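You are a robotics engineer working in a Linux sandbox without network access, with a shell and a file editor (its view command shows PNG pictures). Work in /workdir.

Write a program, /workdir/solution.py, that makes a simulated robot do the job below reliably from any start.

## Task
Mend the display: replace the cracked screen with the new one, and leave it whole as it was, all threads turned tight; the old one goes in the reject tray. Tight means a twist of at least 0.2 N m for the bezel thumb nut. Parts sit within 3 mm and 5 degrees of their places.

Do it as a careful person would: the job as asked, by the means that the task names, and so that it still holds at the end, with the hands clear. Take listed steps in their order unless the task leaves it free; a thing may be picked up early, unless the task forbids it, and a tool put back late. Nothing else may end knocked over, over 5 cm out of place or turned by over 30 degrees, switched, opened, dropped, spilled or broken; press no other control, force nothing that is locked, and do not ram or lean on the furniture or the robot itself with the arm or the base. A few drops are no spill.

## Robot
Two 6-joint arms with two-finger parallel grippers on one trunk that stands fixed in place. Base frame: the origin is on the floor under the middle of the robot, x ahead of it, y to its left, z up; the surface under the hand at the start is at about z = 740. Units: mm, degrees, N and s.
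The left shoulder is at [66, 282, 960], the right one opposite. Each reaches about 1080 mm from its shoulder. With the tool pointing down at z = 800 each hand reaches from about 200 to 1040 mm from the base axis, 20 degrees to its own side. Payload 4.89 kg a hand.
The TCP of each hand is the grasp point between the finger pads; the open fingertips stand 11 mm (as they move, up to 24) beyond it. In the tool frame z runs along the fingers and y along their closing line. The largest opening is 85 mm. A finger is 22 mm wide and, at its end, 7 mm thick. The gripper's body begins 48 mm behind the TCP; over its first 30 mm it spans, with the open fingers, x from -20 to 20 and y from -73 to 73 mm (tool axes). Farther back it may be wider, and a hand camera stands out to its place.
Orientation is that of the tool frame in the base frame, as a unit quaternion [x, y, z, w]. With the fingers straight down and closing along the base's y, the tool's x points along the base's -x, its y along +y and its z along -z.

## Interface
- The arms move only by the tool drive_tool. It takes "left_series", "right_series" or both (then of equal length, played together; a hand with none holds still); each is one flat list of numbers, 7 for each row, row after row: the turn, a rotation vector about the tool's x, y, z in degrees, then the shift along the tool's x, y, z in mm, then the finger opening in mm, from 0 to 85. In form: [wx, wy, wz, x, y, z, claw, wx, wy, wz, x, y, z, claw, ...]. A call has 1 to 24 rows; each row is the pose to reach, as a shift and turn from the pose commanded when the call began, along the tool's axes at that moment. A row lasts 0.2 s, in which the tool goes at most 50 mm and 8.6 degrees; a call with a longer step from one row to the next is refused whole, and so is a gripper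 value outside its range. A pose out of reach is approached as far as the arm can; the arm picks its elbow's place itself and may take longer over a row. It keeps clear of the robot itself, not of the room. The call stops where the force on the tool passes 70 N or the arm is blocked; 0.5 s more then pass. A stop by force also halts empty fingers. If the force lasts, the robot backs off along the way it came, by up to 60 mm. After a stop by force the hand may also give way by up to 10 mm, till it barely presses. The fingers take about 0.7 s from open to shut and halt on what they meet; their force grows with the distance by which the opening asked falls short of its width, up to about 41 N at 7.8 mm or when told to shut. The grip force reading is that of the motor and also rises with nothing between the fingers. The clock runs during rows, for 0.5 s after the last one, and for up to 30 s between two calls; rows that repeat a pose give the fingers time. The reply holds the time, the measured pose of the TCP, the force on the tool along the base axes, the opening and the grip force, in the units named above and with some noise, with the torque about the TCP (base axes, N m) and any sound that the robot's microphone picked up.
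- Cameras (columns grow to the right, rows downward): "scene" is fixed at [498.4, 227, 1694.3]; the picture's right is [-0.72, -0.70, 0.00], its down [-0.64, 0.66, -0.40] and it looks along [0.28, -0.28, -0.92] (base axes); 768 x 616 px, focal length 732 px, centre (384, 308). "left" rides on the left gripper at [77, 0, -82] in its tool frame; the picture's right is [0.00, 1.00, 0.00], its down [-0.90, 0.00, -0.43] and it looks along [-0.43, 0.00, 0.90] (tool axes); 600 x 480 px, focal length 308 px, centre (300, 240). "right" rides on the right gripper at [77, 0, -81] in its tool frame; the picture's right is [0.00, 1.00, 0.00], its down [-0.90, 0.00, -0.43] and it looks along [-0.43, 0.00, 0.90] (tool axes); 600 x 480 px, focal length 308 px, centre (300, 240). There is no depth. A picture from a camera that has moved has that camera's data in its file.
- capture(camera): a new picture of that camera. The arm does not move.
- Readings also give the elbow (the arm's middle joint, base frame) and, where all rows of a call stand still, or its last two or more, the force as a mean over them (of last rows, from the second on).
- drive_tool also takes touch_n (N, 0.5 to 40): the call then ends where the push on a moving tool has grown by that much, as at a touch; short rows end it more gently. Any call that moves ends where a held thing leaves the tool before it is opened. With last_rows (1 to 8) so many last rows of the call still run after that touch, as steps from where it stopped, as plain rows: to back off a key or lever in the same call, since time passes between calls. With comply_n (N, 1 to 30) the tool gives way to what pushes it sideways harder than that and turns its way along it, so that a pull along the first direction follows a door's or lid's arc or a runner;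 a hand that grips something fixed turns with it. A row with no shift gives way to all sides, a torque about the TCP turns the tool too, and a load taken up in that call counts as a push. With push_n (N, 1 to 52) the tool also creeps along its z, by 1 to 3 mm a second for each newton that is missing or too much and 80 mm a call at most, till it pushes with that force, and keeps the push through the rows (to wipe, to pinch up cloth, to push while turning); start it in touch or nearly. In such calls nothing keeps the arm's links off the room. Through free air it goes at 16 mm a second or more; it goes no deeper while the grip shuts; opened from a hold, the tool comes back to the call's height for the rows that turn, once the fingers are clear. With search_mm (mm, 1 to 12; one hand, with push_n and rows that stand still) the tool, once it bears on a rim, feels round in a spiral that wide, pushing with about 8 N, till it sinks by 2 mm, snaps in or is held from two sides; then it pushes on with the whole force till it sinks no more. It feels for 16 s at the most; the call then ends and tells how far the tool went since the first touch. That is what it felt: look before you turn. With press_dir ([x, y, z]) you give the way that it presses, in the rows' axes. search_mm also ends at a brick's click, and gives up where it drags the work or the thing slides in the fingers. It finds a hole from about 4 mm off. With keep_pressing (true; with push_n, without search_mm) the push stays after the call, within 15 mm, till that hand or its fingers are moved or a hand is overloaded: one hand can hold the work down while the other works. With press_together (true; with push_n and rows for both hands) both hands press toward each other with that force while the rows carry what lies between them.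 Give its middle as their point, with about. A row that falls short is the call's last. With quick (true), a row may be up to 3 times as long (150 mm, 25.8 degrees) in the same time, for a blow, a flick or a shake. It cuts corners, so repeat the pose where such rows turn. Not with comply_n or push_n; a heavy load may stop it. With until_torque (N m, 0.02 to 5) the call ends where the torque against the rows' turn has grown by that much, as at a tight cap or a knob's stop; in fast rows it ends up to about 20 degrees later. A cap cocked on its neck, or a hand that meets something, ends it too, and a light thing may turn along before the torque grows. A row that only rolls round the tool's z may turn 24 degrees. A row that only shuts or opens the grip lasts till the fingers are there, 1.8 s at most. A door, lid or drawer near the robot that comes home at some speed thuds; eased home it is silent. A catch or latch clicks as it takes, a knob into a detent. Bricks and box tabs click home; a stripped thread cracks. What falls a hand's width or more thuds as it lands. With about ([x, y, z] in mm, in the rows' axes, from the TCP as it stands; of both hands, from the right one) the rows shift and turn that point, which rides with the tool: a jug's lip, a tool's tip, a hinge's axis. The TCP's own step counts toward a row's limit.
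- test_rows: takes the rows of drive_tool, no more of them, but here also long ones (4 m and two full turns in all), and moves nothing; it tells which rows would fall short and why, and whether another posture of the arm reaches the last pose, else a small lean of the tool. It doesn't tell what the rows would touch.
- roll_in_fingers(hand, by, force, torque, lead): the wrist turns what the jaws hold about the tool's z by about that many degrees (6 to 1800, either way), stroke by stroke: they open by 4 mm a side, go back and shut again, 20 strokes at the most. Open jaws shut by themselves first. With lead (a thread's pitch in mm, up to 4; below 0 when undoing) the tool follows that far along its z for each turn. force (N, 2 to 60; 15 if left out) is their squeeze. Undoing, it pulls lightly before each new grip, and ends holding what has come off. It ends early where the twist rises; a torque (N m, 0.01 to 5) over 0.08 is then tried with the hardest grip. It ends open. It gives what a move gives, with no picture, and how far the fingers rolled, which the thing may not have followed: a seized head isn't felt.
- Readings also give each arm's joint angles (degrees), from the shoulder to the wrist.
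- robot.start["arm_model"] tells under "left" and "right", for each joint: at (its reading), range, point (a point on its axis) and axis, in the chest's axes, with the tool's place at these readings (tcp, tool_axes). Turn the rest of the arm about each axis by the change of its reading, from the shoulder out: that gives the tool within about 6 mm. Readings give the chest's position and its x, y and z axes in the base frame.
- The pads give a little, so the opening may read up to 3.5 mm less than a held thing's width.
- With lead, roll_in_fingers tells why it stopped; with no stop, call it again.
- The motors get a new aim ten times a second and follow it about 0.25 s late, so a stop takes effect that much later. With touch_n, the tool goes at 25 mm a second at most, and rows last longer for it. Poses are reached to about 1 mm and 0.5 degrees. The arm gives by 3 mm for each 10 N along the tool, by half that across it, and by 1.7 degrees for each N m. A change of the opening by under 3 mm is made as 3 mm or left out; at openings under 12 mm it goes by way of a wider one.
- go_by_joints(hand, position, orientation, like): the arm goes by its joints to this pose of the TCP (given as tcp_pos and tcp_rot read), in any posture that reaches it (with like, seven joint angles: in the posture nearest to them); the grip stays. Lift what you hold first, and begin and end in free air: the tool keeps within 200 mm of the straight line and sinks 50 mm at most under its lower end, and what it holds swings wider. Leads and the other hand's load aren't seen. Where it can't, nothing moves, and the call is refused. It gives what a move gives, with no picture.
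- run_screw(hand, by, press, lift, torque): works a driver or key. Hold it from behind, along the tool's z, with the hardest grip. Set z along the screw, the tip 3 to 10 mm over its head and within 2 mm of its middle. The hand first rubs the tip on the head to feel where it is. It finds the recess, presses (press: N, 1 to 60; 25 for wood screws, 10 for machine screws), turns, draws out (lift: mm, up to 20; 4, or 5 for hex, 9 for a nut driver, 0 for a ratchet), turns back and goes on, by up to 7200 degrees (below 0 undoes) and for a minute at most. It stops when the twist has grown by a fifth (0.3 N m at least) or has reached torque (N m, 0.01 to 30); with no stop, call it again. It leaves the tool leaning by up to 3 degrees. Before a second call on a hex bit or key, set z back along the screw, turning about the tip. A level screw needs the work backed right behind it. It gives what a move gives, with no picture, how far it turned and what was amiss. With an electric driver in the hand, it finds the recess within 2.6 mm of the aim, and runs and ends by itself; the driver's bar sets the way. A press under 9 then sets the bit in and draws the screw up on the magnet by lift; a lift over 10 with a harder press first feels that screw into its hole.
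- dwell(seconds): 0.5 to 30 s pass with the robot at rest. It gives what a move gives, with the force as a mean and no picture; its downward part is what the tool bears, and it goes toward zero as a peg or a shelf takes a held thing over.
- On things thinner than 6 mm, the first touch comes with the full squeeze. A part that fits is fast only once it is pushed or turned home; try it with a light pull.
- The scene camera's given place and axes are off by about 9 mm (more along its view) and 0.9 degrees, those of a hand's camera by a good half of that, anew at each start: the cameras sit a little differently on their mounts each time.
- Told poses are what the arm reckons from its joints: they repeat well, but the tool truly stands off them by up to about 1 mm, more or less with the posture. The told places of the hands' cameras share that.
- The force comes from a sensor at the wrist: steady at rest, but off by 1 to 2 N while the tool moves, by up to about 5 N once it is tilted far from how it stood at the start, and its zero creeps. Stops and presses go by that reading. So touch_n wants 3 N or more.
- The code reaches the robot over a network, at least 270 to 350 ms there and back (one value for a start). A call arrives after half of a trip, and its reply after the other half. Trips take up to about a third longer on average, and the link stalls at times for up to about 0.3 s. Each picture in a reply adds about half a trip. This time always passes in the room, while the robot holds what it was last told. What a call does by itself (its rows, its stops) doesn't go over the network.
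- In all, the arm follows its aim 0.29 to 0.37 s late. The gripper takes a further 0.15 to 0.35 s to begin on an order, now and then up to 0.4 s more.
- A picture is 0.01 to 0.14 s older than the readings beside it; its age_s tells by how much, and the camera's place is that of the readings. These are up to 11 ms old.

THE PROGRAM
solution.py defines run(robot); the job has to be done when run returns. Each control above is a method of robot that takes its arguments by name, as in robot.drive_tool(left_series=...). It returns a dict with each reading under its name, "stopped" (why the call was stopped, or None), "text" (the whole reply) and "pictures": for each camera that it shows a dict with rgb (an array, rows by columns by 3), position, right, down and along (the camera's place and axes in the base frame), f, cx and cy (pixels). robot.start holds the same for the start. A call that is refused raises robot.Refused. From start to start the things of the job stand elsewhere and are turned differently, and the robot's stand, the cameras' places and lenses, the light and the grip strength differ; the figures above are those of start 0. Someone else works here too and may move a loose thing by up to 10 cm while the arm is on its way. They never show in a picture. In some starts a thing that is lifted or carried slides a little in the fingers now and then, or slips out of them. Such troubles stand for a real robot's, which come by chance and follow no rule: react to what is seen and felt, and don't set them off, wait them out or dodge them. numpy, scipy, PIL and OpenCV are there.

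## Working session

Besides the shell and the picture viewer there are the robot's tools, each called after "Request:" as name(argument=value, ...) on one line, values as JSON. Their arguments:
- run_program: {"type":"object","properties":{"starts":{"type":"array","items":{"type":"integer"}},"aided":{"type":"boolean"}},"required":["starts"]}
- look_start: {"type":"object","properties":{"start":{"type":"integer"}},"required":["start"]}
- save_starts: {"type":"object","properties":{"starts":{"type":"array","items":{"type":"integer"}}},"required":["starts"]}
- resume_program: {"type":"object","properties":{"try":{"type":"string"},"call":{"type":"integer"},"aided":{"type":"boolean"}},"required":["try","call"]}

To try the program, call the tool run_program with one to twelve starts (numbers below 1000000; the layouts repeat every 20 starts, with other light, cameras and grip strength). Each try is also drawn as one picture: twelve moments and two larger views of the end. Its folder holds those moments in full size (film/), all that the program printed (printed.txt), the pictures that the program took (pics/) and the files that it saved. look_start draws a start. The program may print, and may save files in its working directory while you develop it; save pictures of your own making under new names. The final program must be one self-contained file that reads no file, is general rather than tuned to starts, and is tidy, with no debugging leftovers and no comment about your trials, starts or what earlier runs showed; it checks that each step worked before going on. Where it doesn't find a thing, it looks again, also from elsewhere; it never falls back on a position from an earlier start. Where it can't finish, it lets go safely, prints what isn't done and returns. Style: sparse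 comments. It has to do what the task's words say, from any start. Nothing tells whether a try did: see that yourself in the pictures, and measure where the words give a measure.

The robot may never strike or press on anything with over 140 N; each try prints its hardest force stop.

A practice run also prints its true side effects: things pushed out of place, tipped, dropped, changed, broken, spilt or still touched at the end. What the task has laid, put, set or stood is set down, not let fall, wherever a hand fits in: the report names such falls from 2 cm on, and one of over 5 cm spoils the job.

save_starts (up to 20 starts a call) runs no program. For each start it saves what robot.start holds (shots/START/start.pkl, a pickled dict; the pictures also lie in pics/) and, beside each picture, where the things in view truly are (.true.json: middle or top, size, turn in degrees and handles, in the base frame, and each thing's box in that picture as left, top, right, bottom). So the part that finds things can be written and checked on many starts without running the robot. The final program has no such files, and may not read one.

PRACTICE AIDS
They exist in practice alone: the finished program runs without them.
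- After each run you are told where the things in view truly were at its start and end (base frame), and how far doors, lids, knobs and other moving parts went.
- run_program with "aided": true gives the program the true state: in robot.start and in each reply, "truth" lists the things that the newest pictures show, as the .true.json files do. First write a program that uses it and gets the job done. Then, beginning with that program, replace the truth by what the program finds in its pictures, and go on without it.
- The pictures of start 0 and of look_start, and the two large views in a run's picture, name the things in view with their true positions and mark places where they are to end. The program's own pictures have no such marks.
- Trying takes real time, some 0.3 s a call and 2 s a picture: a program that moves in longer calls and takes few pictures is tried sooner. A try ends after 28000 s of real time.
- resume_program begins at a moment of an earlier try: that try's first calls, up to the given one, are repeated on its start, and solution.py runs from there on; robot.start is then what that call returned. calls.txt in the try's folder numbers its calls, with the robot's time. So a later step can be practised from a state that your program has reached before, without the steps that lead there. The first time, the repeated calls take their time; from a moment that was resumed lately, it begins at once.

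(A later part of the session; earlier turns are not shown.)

View /workdir/pics/a.png

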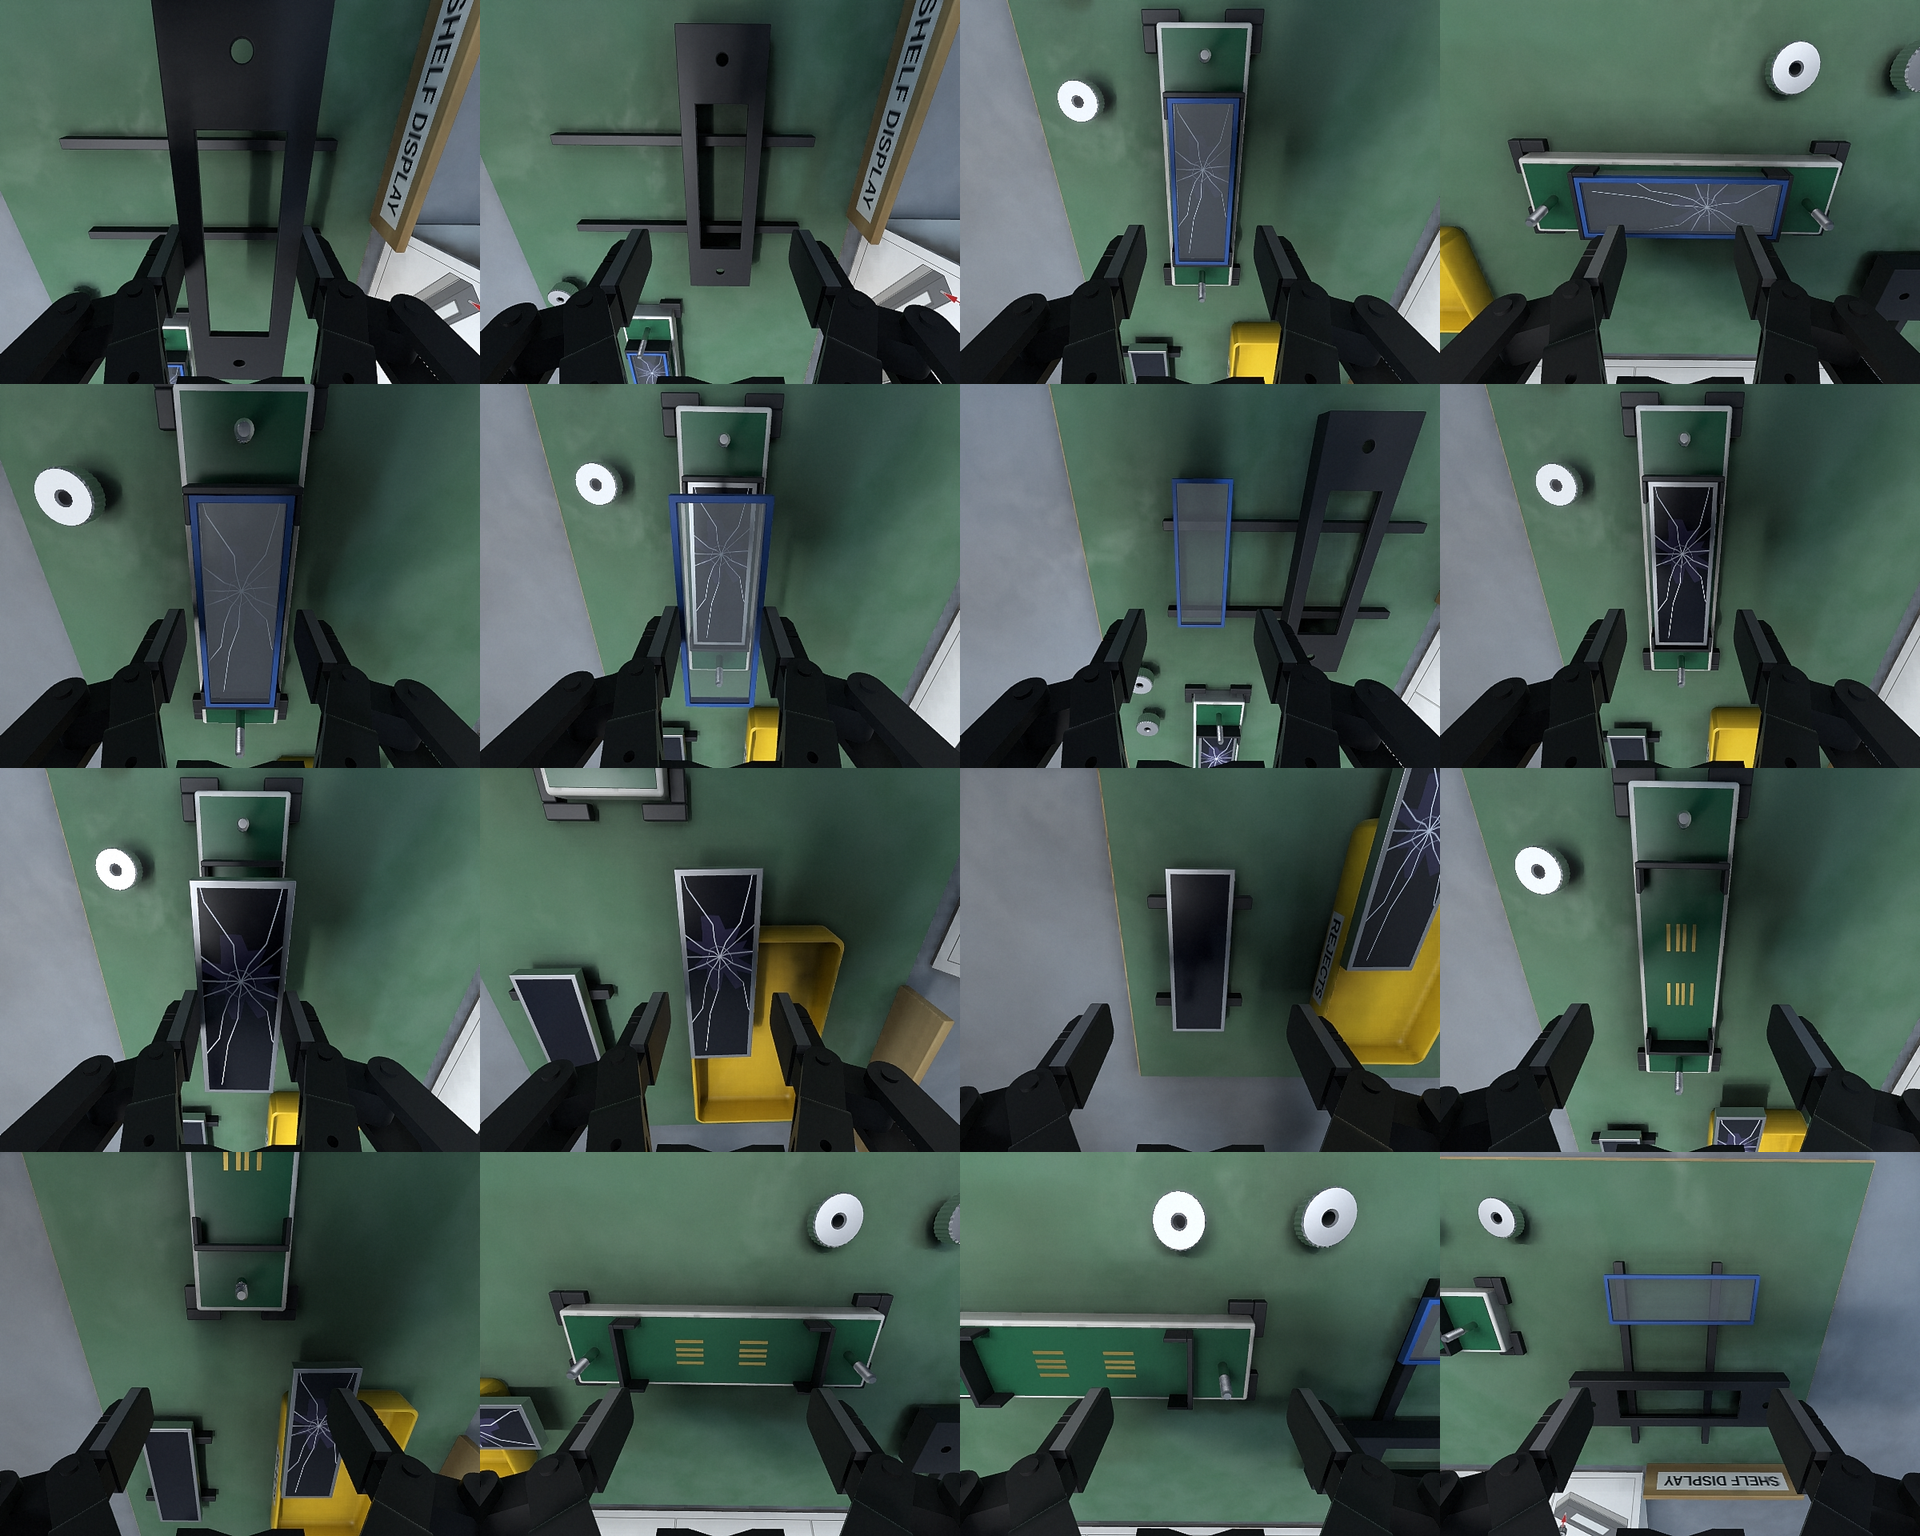

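```bash
cd /workdir; cat > dev/crop.py <<'E'
import sys
from PIL import Image
import numpy as np
out=sys.argv[1]; sc=float(sys.argv[2]); ims=[]
for a in sys.argv[3:]:
    f,b=a.split(':'); b=tuple(map(int,b.split(',')))
    i=Image.open(f).convert('RGB').crop(b)
    i=Image.fromarray((255*(np.array(i)/255.)**0.6).astype('uint8'))
    ims.append(i.resize((int(i.width*sc),int(i.height*sc)),Image.BICUBIC))
x=y=h=0; pos=[]
for i in ims:
    if x+i.width>1700: x=0; y+=h; h=0
    pos.append((x,y)); x+=i.width+4; h=max(h,i.height+4)
W=Image.new('RGB',(max(p[0]+i.width for p,i in zip(pos,ims)),y+h))
for p,i in zip(pos,ims): W.paste(i,p)
W.save(out)
E
P=runs/006_start0/pics; python3 dev/crop.py pics/a.png 4 $P/200_left.png:220,170,400,340 $P/194_left.png:210,0,400,180 $P/159_left.png:210,0,400,200 $P/196_left.png:220,60,390,220 $P/122_left.png:230,230,380,380
```

```text
(no output)
```

View /workdir/pics/a.png

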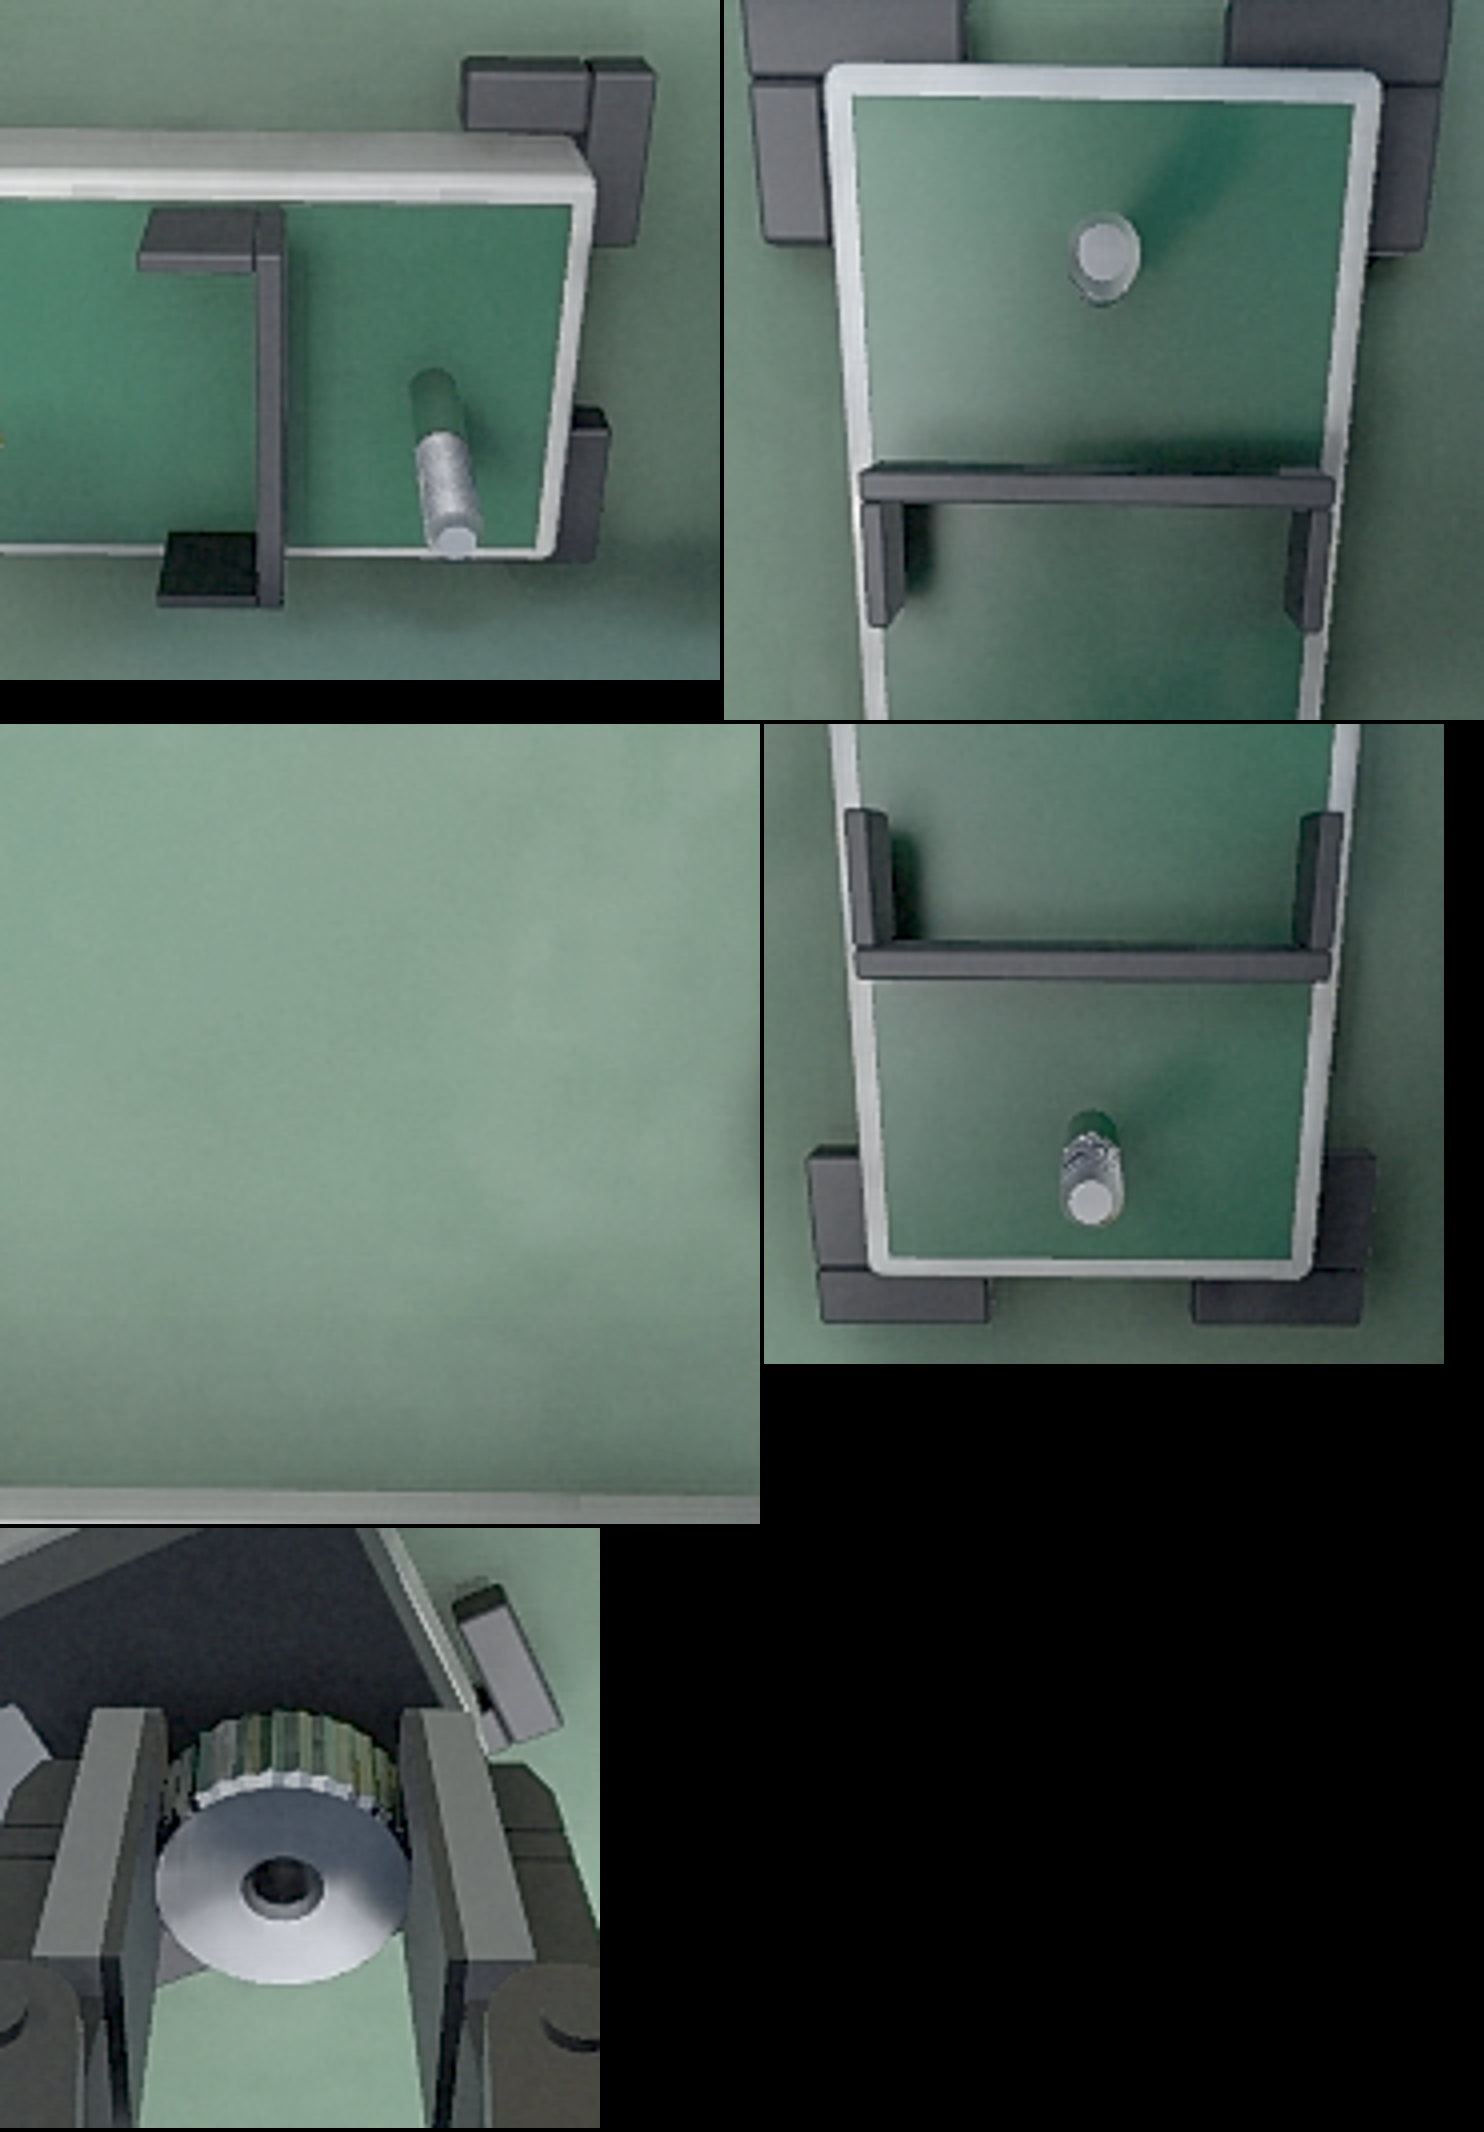

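```bash
cd /workdir; cat > dev/meas.py <<'E'
import numpy as np, json, cv2
from PIL import Image
from scipy.spatial.transform import Rotation as Rot
from scipy.optimize import least_squares
def load(f):
    d=json.load(open(f[:-4]+'.json')); d['rgb']=np.array(Image.open(f).convert('RGB'))
    for k in ('position','right','down','along'): d[k]=np.array(d[k])
    return d
def cam(d,m):
    R=Rot.from_matrix(np.c_[d['right'],d['down'],d['along']])
    return d['position']+R.apply(m[:3]), (R*Rot.from_rotvec(m[3:],degrees=True)).as_matrix()
def proj(d,m,P):
    p,R=cam(d,m); q=(np.asarray(P,float)-p)@R
    return q[...,:2]/q[...,2:]*d['f']+[d['cx']-.5,d['cy']-.5]
def ortho(d,m,c,half,z,res=0.125):
    xs=np.arange(-half[0],half[0],res)+res/2; ys=np.arange(-half[1],half[1],res)+res/2
    X,Y=np.meshgrid(c[0]+xs,c[1]+ys,indexing='ij')
    uv=proj(d,m,np.stack([X,Y,np.full_like(X,z)],-1)).astype('f')
    return cv2.remap(d['rgb'],uv[...,0],uv[...,1],cv2.INTER_CUBIC)
E
cat > dev/t1.py <<'E'
import sys; sys.path.insert(0,'dev')
from meas import *
P='runs/003_start0/pics/%03d_left.png'
# rough nut-centre pixels from the montage, refined by ellipse fit of top disc
obs={3:[(166,225),(432,227)],6:[(126,264),(471,267)],8:[None,(298,291)],11:[(301,388),(304,71)],13:[(300,335),None],15:[(298,412),(299,161)],18:[(299,72),(297,327)]}
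D={k:load(P%k) for k in obs}
N=[(763,-9,806),(763,159,806)]
def res(m):
    return np.concatenate([proj(D[k],m,N[i])-o for k in obs for i,o in enumerate(obs[k]) if o])
r=least_squares(res,np.zeros(6)); print(r.x.round(2), r.fun.round(1))
np.save('dev/m0.npy',r.x)
d=D[3]; print(d['right'],d['down'],d['along'])
E
python3 dev/t1.py
```

```text
[-2.56  0.15 -3.21 -0.71  0.77 -0.37] [-0.6 -0.2  0.7 -0.7  0.2  0.7  2.5 -0.7  2.7 -0.4 -2.1 -0.1 -1.7 -0.1
 -1.1 -0.1 -2.  -2.1 -1.9 -2.8  1.6  3.7  0.8  2.4]
[ 0.0024  1.     -0.0025] [ 0.9025 -0.0011  0.4306] [ 0.4306 -0.0032 -0.9025]
```

```bash
cd /workdir; cat > dev/t2.py <<'E'
import sys; sys.path.insert(0,'dev')
from meas import *
m=np.load('dev/m0.npy')
P='runs/006_start0/pics/%03d_left.png'
rows=[]
def grid(im,half,res):
    im=(255*(im/255.)**0.6).astype('uint8')
    for k in range(-int(half[1]//10)*10,int(half[1]),10):
        j=int((k+half[1])/res); cv2.line(im,(j,0),(j,8),(255,255,0)); cv2.putText(im,str(k),(j-10,20),0,0.35,(255,255,0))
    for k in range(-int(half[0]//10)*10,int(half[0]),10):
        j=int((k+half[0])/res); cv2.line(im,(0,j),(8,j),(255,255,0)); cv2.putText(im,str(k),(10,j+3),0,0.35,(255,255,0))
    return im
for k,c,z in [(194,(763,76),768),(194,(763,76),782),(155,(763,76),782),(174,(763,76),777),(150,(842,335),776)]:
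    rows.append(grid(ortho(load(P%k),m,c,(34,112),z,res=0.15),(34,112),0.15))
Image.fromarray(np.vstack(rows)).save('pics/a.png')
E
python3 dev/t2.py
```

```text
(no output)
```

View /workdir/pics/a.png

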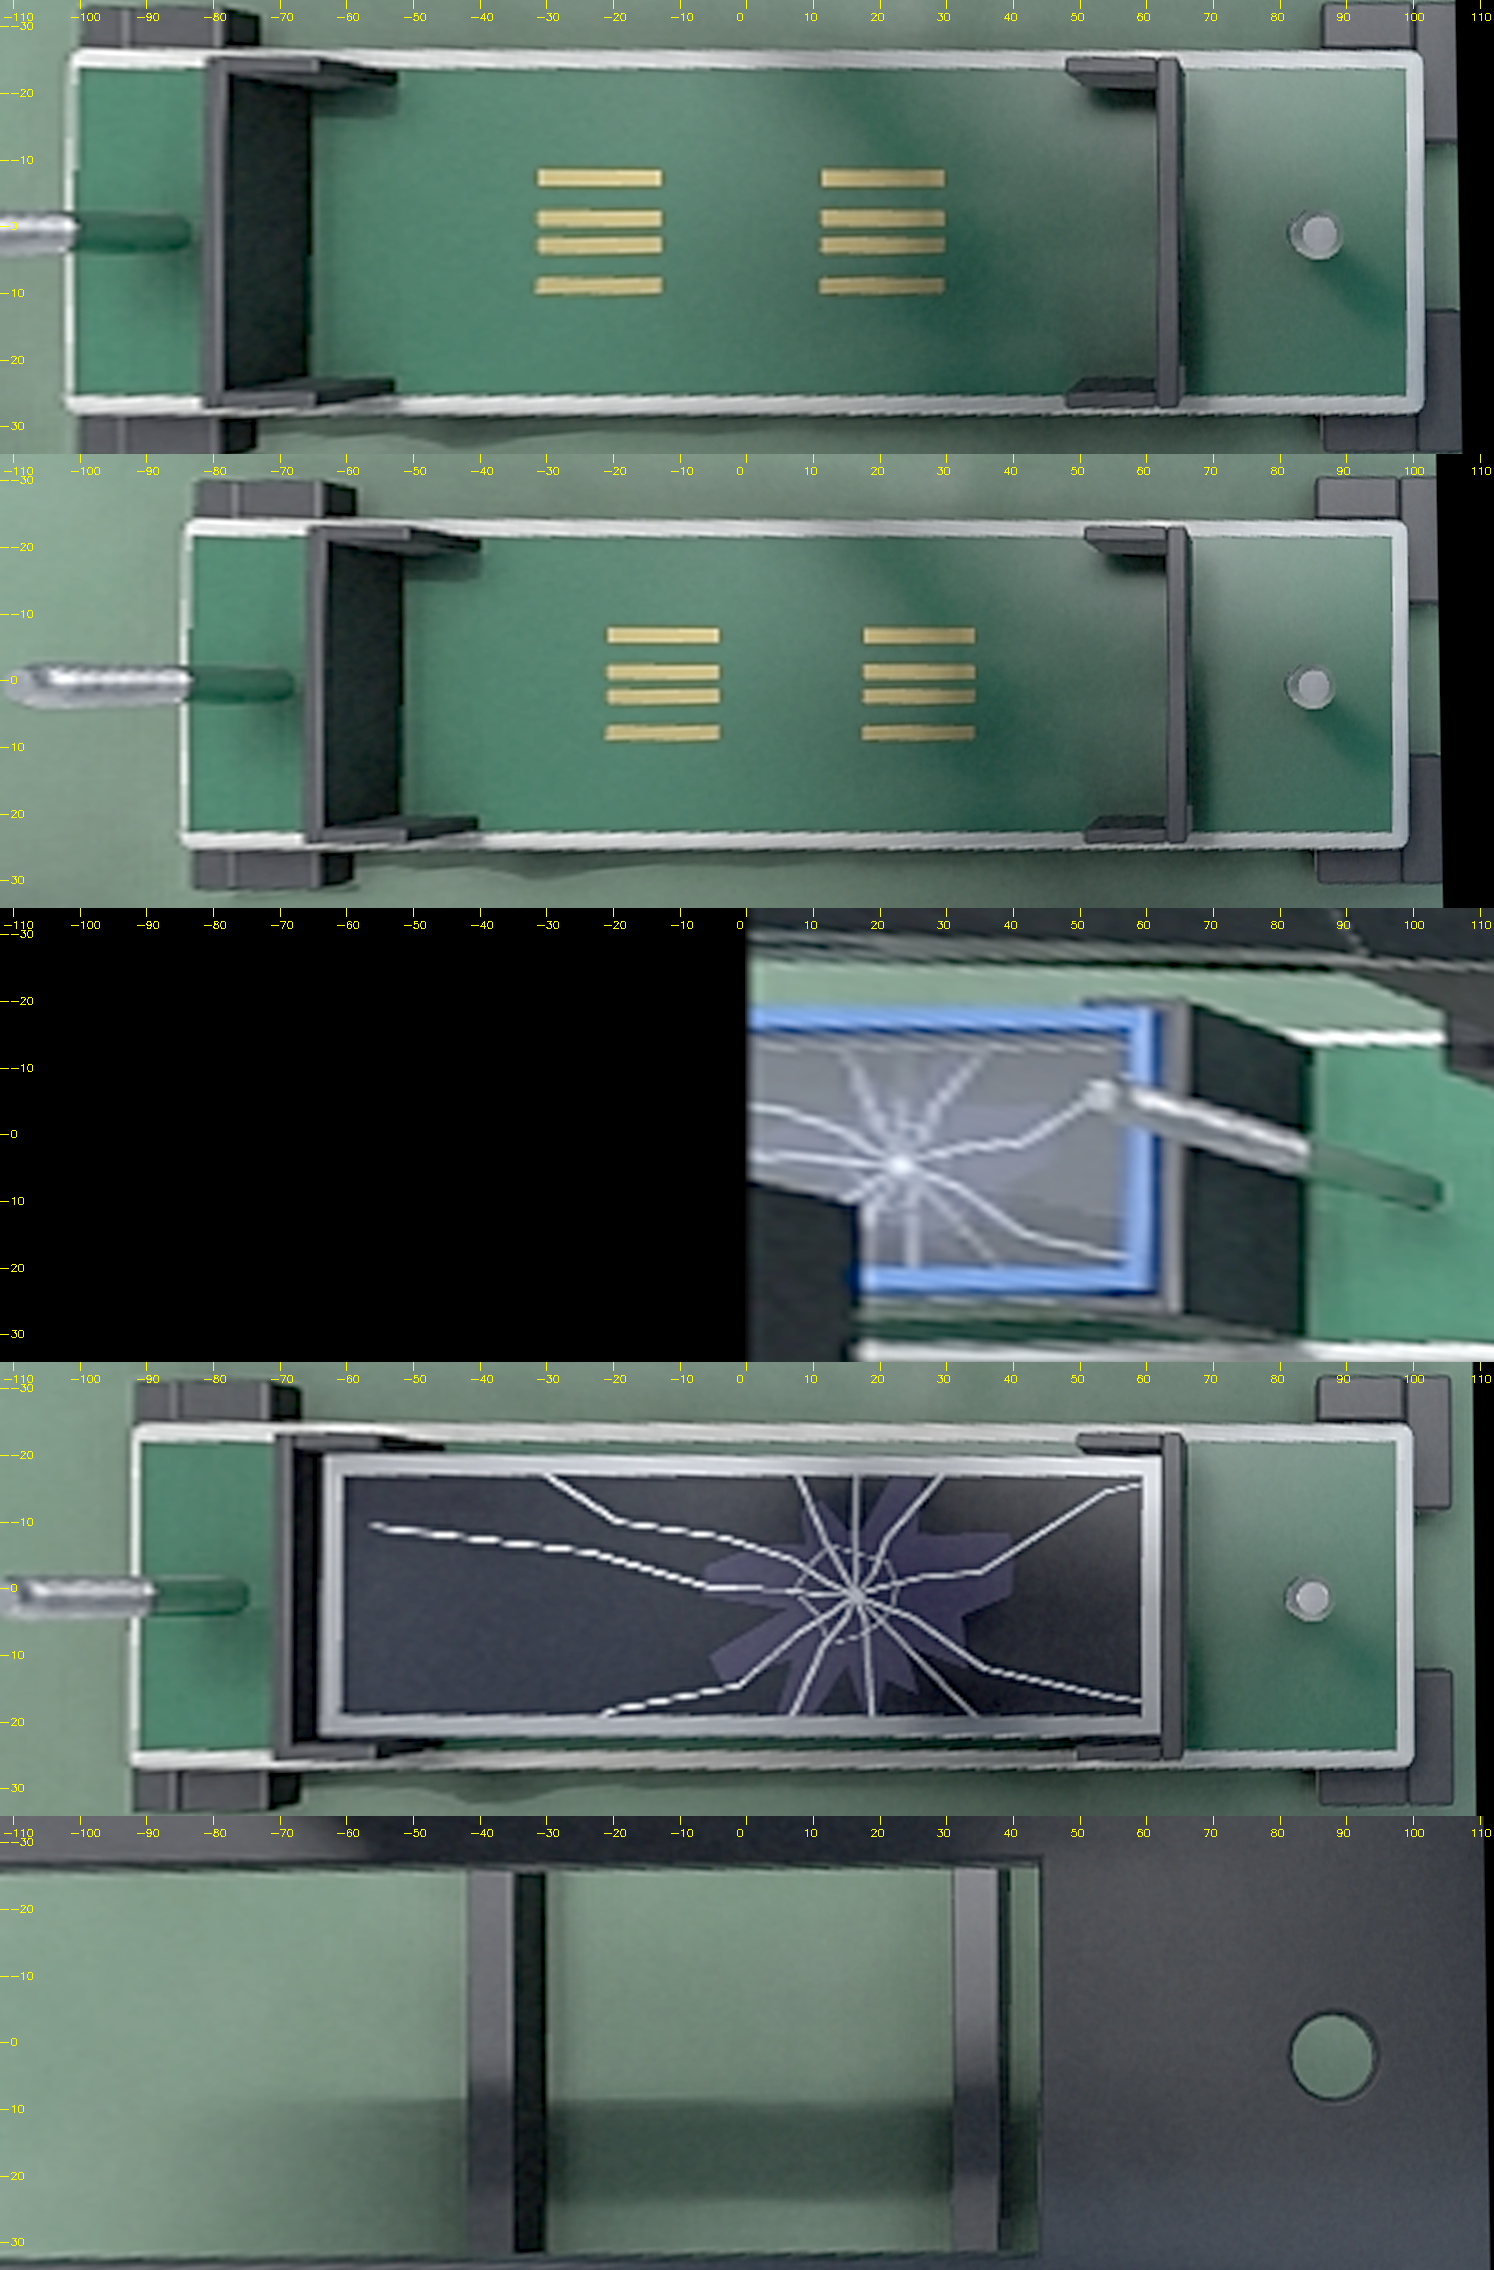

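```bash
cd /workdir; cat > dev/vision.py <<'E'
import cv2
import numpy as np
from scipy.optimize import least_squares
from scipy.spatial.transform import Rotation as Rot

UP = np.array([0.0, 0.0, 1.0])


class Pose:
    def __init__(self, p, R):
        self.p, self.R = np.array(p, float), R

    def __mul__(self, other):
        return Pose(self.at(other.p), self.R * other.R)

    def inv(self):
        return Pose(-self.R.inv().apply(self.p), self.R.inv())

    def at(self, points):
        return np.asarray(points, float) @ self.R.as_matrix().T + self.p

    def nudged(self, step):
        return self * Pose(step[:3], Rot.from_rotvec(step[3:], degrees=True))

    def moved(self, shift):
        return Pose(self.p + shift, self.R)

    def raised(self, height):
        return self.moved(UP * height)

    def at_height(self, z):
        return self.raised(z - self.p[2])

    def levelled(self):
        return flat(self.p, self.yaw)

    @property
    def yaw(self):
        x = self.R.apply([1, 0, 0])
        return np.degrees(np.arctan2(x[1], x[0]))

    @property
    def tilt(self):
        return np.degrees(np.arccos(min(1.0, abs(self.R.apply(UP)[2]))))


def flat(p, yaw):
    return Pose(p, Rot.from_euler("z", yaw, degrees=True))


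BOARD_RGB = np.array([62.0, 95.0, 72.0])
LIGHT = np.array([1.0, 1.0, 1.0]) / 3
GREEN = np.array([-0.5, 1.0, -0.5])
BLUE = np.array([-0.5, -0.5, 1.0])
RED = np.array([1.0, 0.0, 0.0])
BLACK = -GREEN - [0.0, 0.5, 0.0]
ANY = np.zeros(3)


class View:
    def __init__(self, picture, fix=np.zeros(6)):
        axes = np.column_stack([picture[k] for k in ("right", "down", "along")])
        self.told = Pose(picture["position"], Rot.from_matrix(axes))
        self.camera = self.told.nudged(fix)
        self.f = picture["f"]
        self.centre = np.array([picture["cx"], picture["cy"]]) - 0.5
        rgb = np.asarray(picture["rgb"], np.float32)
        r, g, b = cv2.blur(rgb, (5, 5)).transpose(2, 0, 1)
        board = (g > 1.18 * r) & (g > 1.06 * b) & (g > 35)
        if board.mean() > 0.01:
            rgb = rgb * (BOARD_RGB / np.median(rgb[board], axis=0)).astype(np.float32)
        self.rgb = rgb
        self.clear = np.ones(rgb.shape[:2], np.float32)

    def project(self, points, camera=None):
        camera = camera or self.camera
        q = (points - camera.p) @ camera.R.as_matrix()
        return q[..., :2] / np.maximum(q[..., 2:], 1.0) * self.f + self.centre

    def sample(self, image, pixels):
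        return cv2.remap(image, pixels.astype(np.float32), None, cv2.INTER_LINEAR)

    def hide(self, corners):
        hull = cv2.convexHull(self.project(corners).clip(-3000, 3000).round().astype(np.int32))
        cv2.fillConvexPoly(self.clear, hull, 0.0)

    def sees(self, pixels):
        return self.sample(self.clear, pixels[None])[0] > 0.99


def line(a, b, out, tint, drop=0.0, step=2.5):
    a, b = np.array(a, float), np.array(b, float)
    n = max(2, int(np.linalg.norm(b - a) / step) + 1)
    return np.column_stack([np.linspace(a, b, n), np.tile([*out, *tint, drop], (n, 1))])


def frame(length, width, z, tint, drop=0.0, hole=False, corner=2.5):
    l, w, s = length / 2, width / 2, -1 if hole else 1
    sides = [line((corner - l, k * w, z), (l - corner, k * w, z), (0, k * s, 0), tint, drop) for k in (-1, 1)]
    ends = [line((k * l, corner - w, z), (k * l, w - corner, z), (k * s, 0, 0), tint, drop, 1.2) for k in (-1, 1)]
    return np.vstack(sides + ends)


def circle(x, z, radius, tint, n=40):
    a = np.arange(n) * 2 * np.pi / n
    out = np.column_stack([np.cos(a), np.sin(a), np.zeros(n)])
    return np.column_stack([out * radius + [x, 0, z], out, np.tile([*tint, 0.0], (n, 1))])


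def find_edges(view, camera, pose, edges, reach):
    points, out, tint = edges[:, :3].copy(), edges[:, 3:6], edges[:, 6:9]
    facing = ((pose.inv().at(camera.p) - points) * out).sum(1) > 0
    points[:, 2] -= edges[:, 9] * facing
    pixels = view.project(pose.at(points), camera)
    along = view.project(pose.at(points + np.cross(UP, out)), camera) - pixels
    along /= np.linalg.norm(along, axis=1, keepdims=True) + 1e-9
    normal = along[:, ::-1] * [1, -1]
    normal *= np.sign(((view.project(pose.at(points + out), camera) - pixels) * normal).sum(1))[:, None]
    s = np.arange(-reach - 1, reach + 1.01, 0.5)
    track = pixels[:, None] + s[:, None] * normal[:, None]
    colours = sum(view.sample(view.rgb, track + k * along[:, None]) for k in (-1.2, 0, 1.2)) / 3
    fall = colours[:, :-2] - colours[:, 2:]
    slope = np.where(tint.any(1)[:, None], (fall * tint[:, None]).sum(2), np.linalg.norm(fall, axis=2) * 0.6)
    s, inner = s[2:-2], slope[:, 1:-1]
    peaks = np.where((inner >= slope[:, :-2]) & (inner >= slope[:, 2:]) & (inner > 3), inner, 0)
    best = (np.sqrt(peaks) * (1 - 0.5 * (s / reach) ** 2)).argmax(1)
    rows = np.arange(len(points))
    a, b, c = (slope[rows, best + k] for k in range(3))
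    offset = s[best] + 0.25 * (a - c) / np.minimum(a - 2 * b + c, -1e-6)
    seen = view.sees(pixels - 2 * normal) & view.sees(pixels + 2 * normal)
    return points, normal, pixels + offset[:, None] * normal, seen, seen & (peaks[rows, best] > 0)


def fit(views, edges, guess, slack, reaches=(8, 5, 3, 2), calibrate=False):
    slack = np.array([*slack, 8, 8, 8, 1.5, 1.5, 1.5] if calibrate else slack, float)

    def cameras(x):
        return [v.told.nudged(x[6:]) if calibrate else v.camera for v in views]

    def misses(x):
        pose = guess.nudged(x[:6])
        return [((v.project(pose.at(p), c) - px) * n).sum(1)
                for v, c, (p, n, px, _, _) in zip(views, cameras(x), found)]

    def cost(x):
        r = np.concatenate(misses(x))[hit] / soft
        return np.r_[np.sign(r) * np.sqrt(np.log1p(r * r)) * soft, x / slack]

    x = np.zeros(len(slack))
    for reach in reaches:
        found = [find_edges(v, c, guess.nudged(x[:6]), edges, reach) for v, c in zip(views, cameras(x))]
        seen, hit = (np.concatenate([f[k] for f in found]) for k in (3, 4))
        soft = reach / 4
        x = least_squares(cost, x, x_scale=np.minimum(slack, 1), max_nfev=25).x
    res = np.concatenate(misses(x))
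    good = hit & (np.abs(res) < 1.0)
    ends = np.tile(np.abs(edges[:, 3]) > 0.7, len(views))
    pose = guess.nudged(x[:6])
    pose.support = min(good[k].sum() / max(seen[k].sum(), 0.3 * k.sum()) for k in (ends, ~ends))
    pose.fix = x[6:]
    pose.dbg = (found, res, good, hit)
    return pose
E
cat > dev/util.py <<'E'
import json, numpy as np, cv2
from PIL import Image
def load(f):
    d=json.load(open(f[:-4]+'.json')); d['rgb']=np.array(Image.open(f).convert('RGB'))
    for k in ('position','right','down','along'): d[k]=np.array(d[k])
    return d
def draw(view,pose,k=0,sc=2,crop=True):
    found,res,good,hit=pose.dbg
    o=sum(len(f[0]) for f in found[:k]); p,n,px,seen,h=found[k]
    im=(255*(np.clip(view.rgb,0,255)/255)**0.7); im=im*(0.6+0.4*view.clear[...,None]); im=cv2.resize(im.astype('uint8'),None,fx=sc,fy=sc,interpolation=cv2.INTER_CUBIC)
    uv=view.project(pose.at(p))
    for i,u in enumerate(uv):
        if seen[i]: cv2.circle(im,tuple(((u+.5)*sc-.5).round().astype(int).tolist()),1,(255,255,0) if good[o+i] else (255,0,0),-1)
    if crop and seen.any():
        a=((uv[seen].min(0)-15)*sc).clip(0).astype(int); b=((uv[seen].max(0)+15)*sc).astype(int)
        im=im[a[1]:b[1],a[0]:b[0]]
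    return im
def sheet(ims,out,W=1800):
    x=y=h=0; pos=[]
    for i in ims:
        if x+i.shape[1]>W: x=0; y+=h; h=0
        pos.append((x,y)); x+=i.shape[1]+4; h=max(h,i.shape[0]+4)
    S=np.zeros((y+h,max(p[0]+i.shape[1] for p,i in zip(pos,ims)),3),'uint8')
    for (x,y),i in zip(pos,ims): S[y:y+i.shape[0],x:x+i.shape[1]]=i
    Image.fromarray(S).save(out)
def sp(p): return f'{p.p.round(2)} yaw {p.yaw:.2f} tilt {p.tilt:.2f} sup {getattr(p,"support",0):.2f}'
E
cat > dev/t3.py <<'E'
import sys,time; sys.path.insert(0,'dev')
from vision import *; from util import *
np.set_printoptions(suppress=True)
P='runs/003_start0/pics/%03d_left.png'
V=[View(load(P%k)) for k in (3,6,8,11,13,15,18)]
parts={'outer':frame(204,55,0,BLACK,17),'nut':np.vstack([circle(k*84,20,12.5,ANY) for k in(-1,1)]),'hole':np.vstack([circle(k*84,20,3.9,-LIGHT,20) for k in(-1,1)]),'open':frame(115,34,0,-LIGHT,4,hole=True)}
E=np.vstack(list(parts.values()))
t=time.time()
p=fit(V,E,flat((763,75,786),90),(5,5,.01,.1,.1,3),reaches=(14,10,6,4,3,2),calibrate=True); print(sp(p),p.fix.round(2),time.time()-t)
np.save('dev/m0.npy',p.fix)
for v in V: v.camera=v.told.nudged(p.fix)
for v in V: print(sp(fit([v],E,p,(5,5,5,2,2,3),reaches=(3,2))))
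sheet([draw(v,p,k) for k,v in enumerate(V)],'pics/a.png')
found,res,good,hit=p.dbg
res=res.reshape(len(V),-1); hit=hit.reshape(len(V),-1); o=0
for k,e in parts.items():
    for nm,m in (('end',np.abs(e[:,3])>.7),('side',np.abs(e[:,3])<=.7)):
        print(k,nm,[round(float(-np.median(r[o:o+len(e)][m&h[o:o+len(e)]])),2) for r,h in zip(res,hit)])
    o+=len(e)
E
python3 dev/t3.py
```

```text
[763.78  73.83 786.  ] yaw 89.83 tilt 0.10 sup 0.48 [-0.59  0.84 -2.48 -0.53  0.05 -0.24] 2.290677309036255
[763.94  73.63 785.37] yaw 90.03 tilt 0.74 sup 0.51
[764.09  73.92 785.76] yaw 89.77 tilt 0.80 sup 0.41
[763.49  74.29 786.3 ] yaw 89.31 tilt 1.20 sup 0.47
[763.82  74.04 786.11] yaw 89.80 tilt 0.35 sup 0.49
[763.72  73.09 786.13] yaw 89.78 tilt 0.81 sup 0.54
[763.72  73.4  786.28] yaw 89.88 tilt 0.35 sup 0.61
[763.64  73.48 785.13] yaw 89.77 tilt 0.52 sup 0.73
outer end [-0.15, -0.27, 0.95, 0.3, -0.82, -0.14, 0.24]
outer side [-0.22, -0.5, -0.33, -0.0, 0.01, 0.43, 0.38]
nut end [-0.37, -0.3, -0.54, -0.15, -0.61, -0.23, -0.6]
nut side [-0.23, 0.34, -0.82, -0.37, -0.6, -0.29, -0.55]
hole end [-0.22, -0.54, 0.13, -0.09, -0.21, -0.1, -0.19]
hole side [-0.23, -0.14, 0.14, -0.3, -0.06, -0.41, -0.18]
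open end [-1.59, -1.08, -2.17, -1.41, -1.57, -1.48, -1.62]
open side [-0.37, -0.54, -0.59, -0.19, -0.34, 0.0, 0.02]
```

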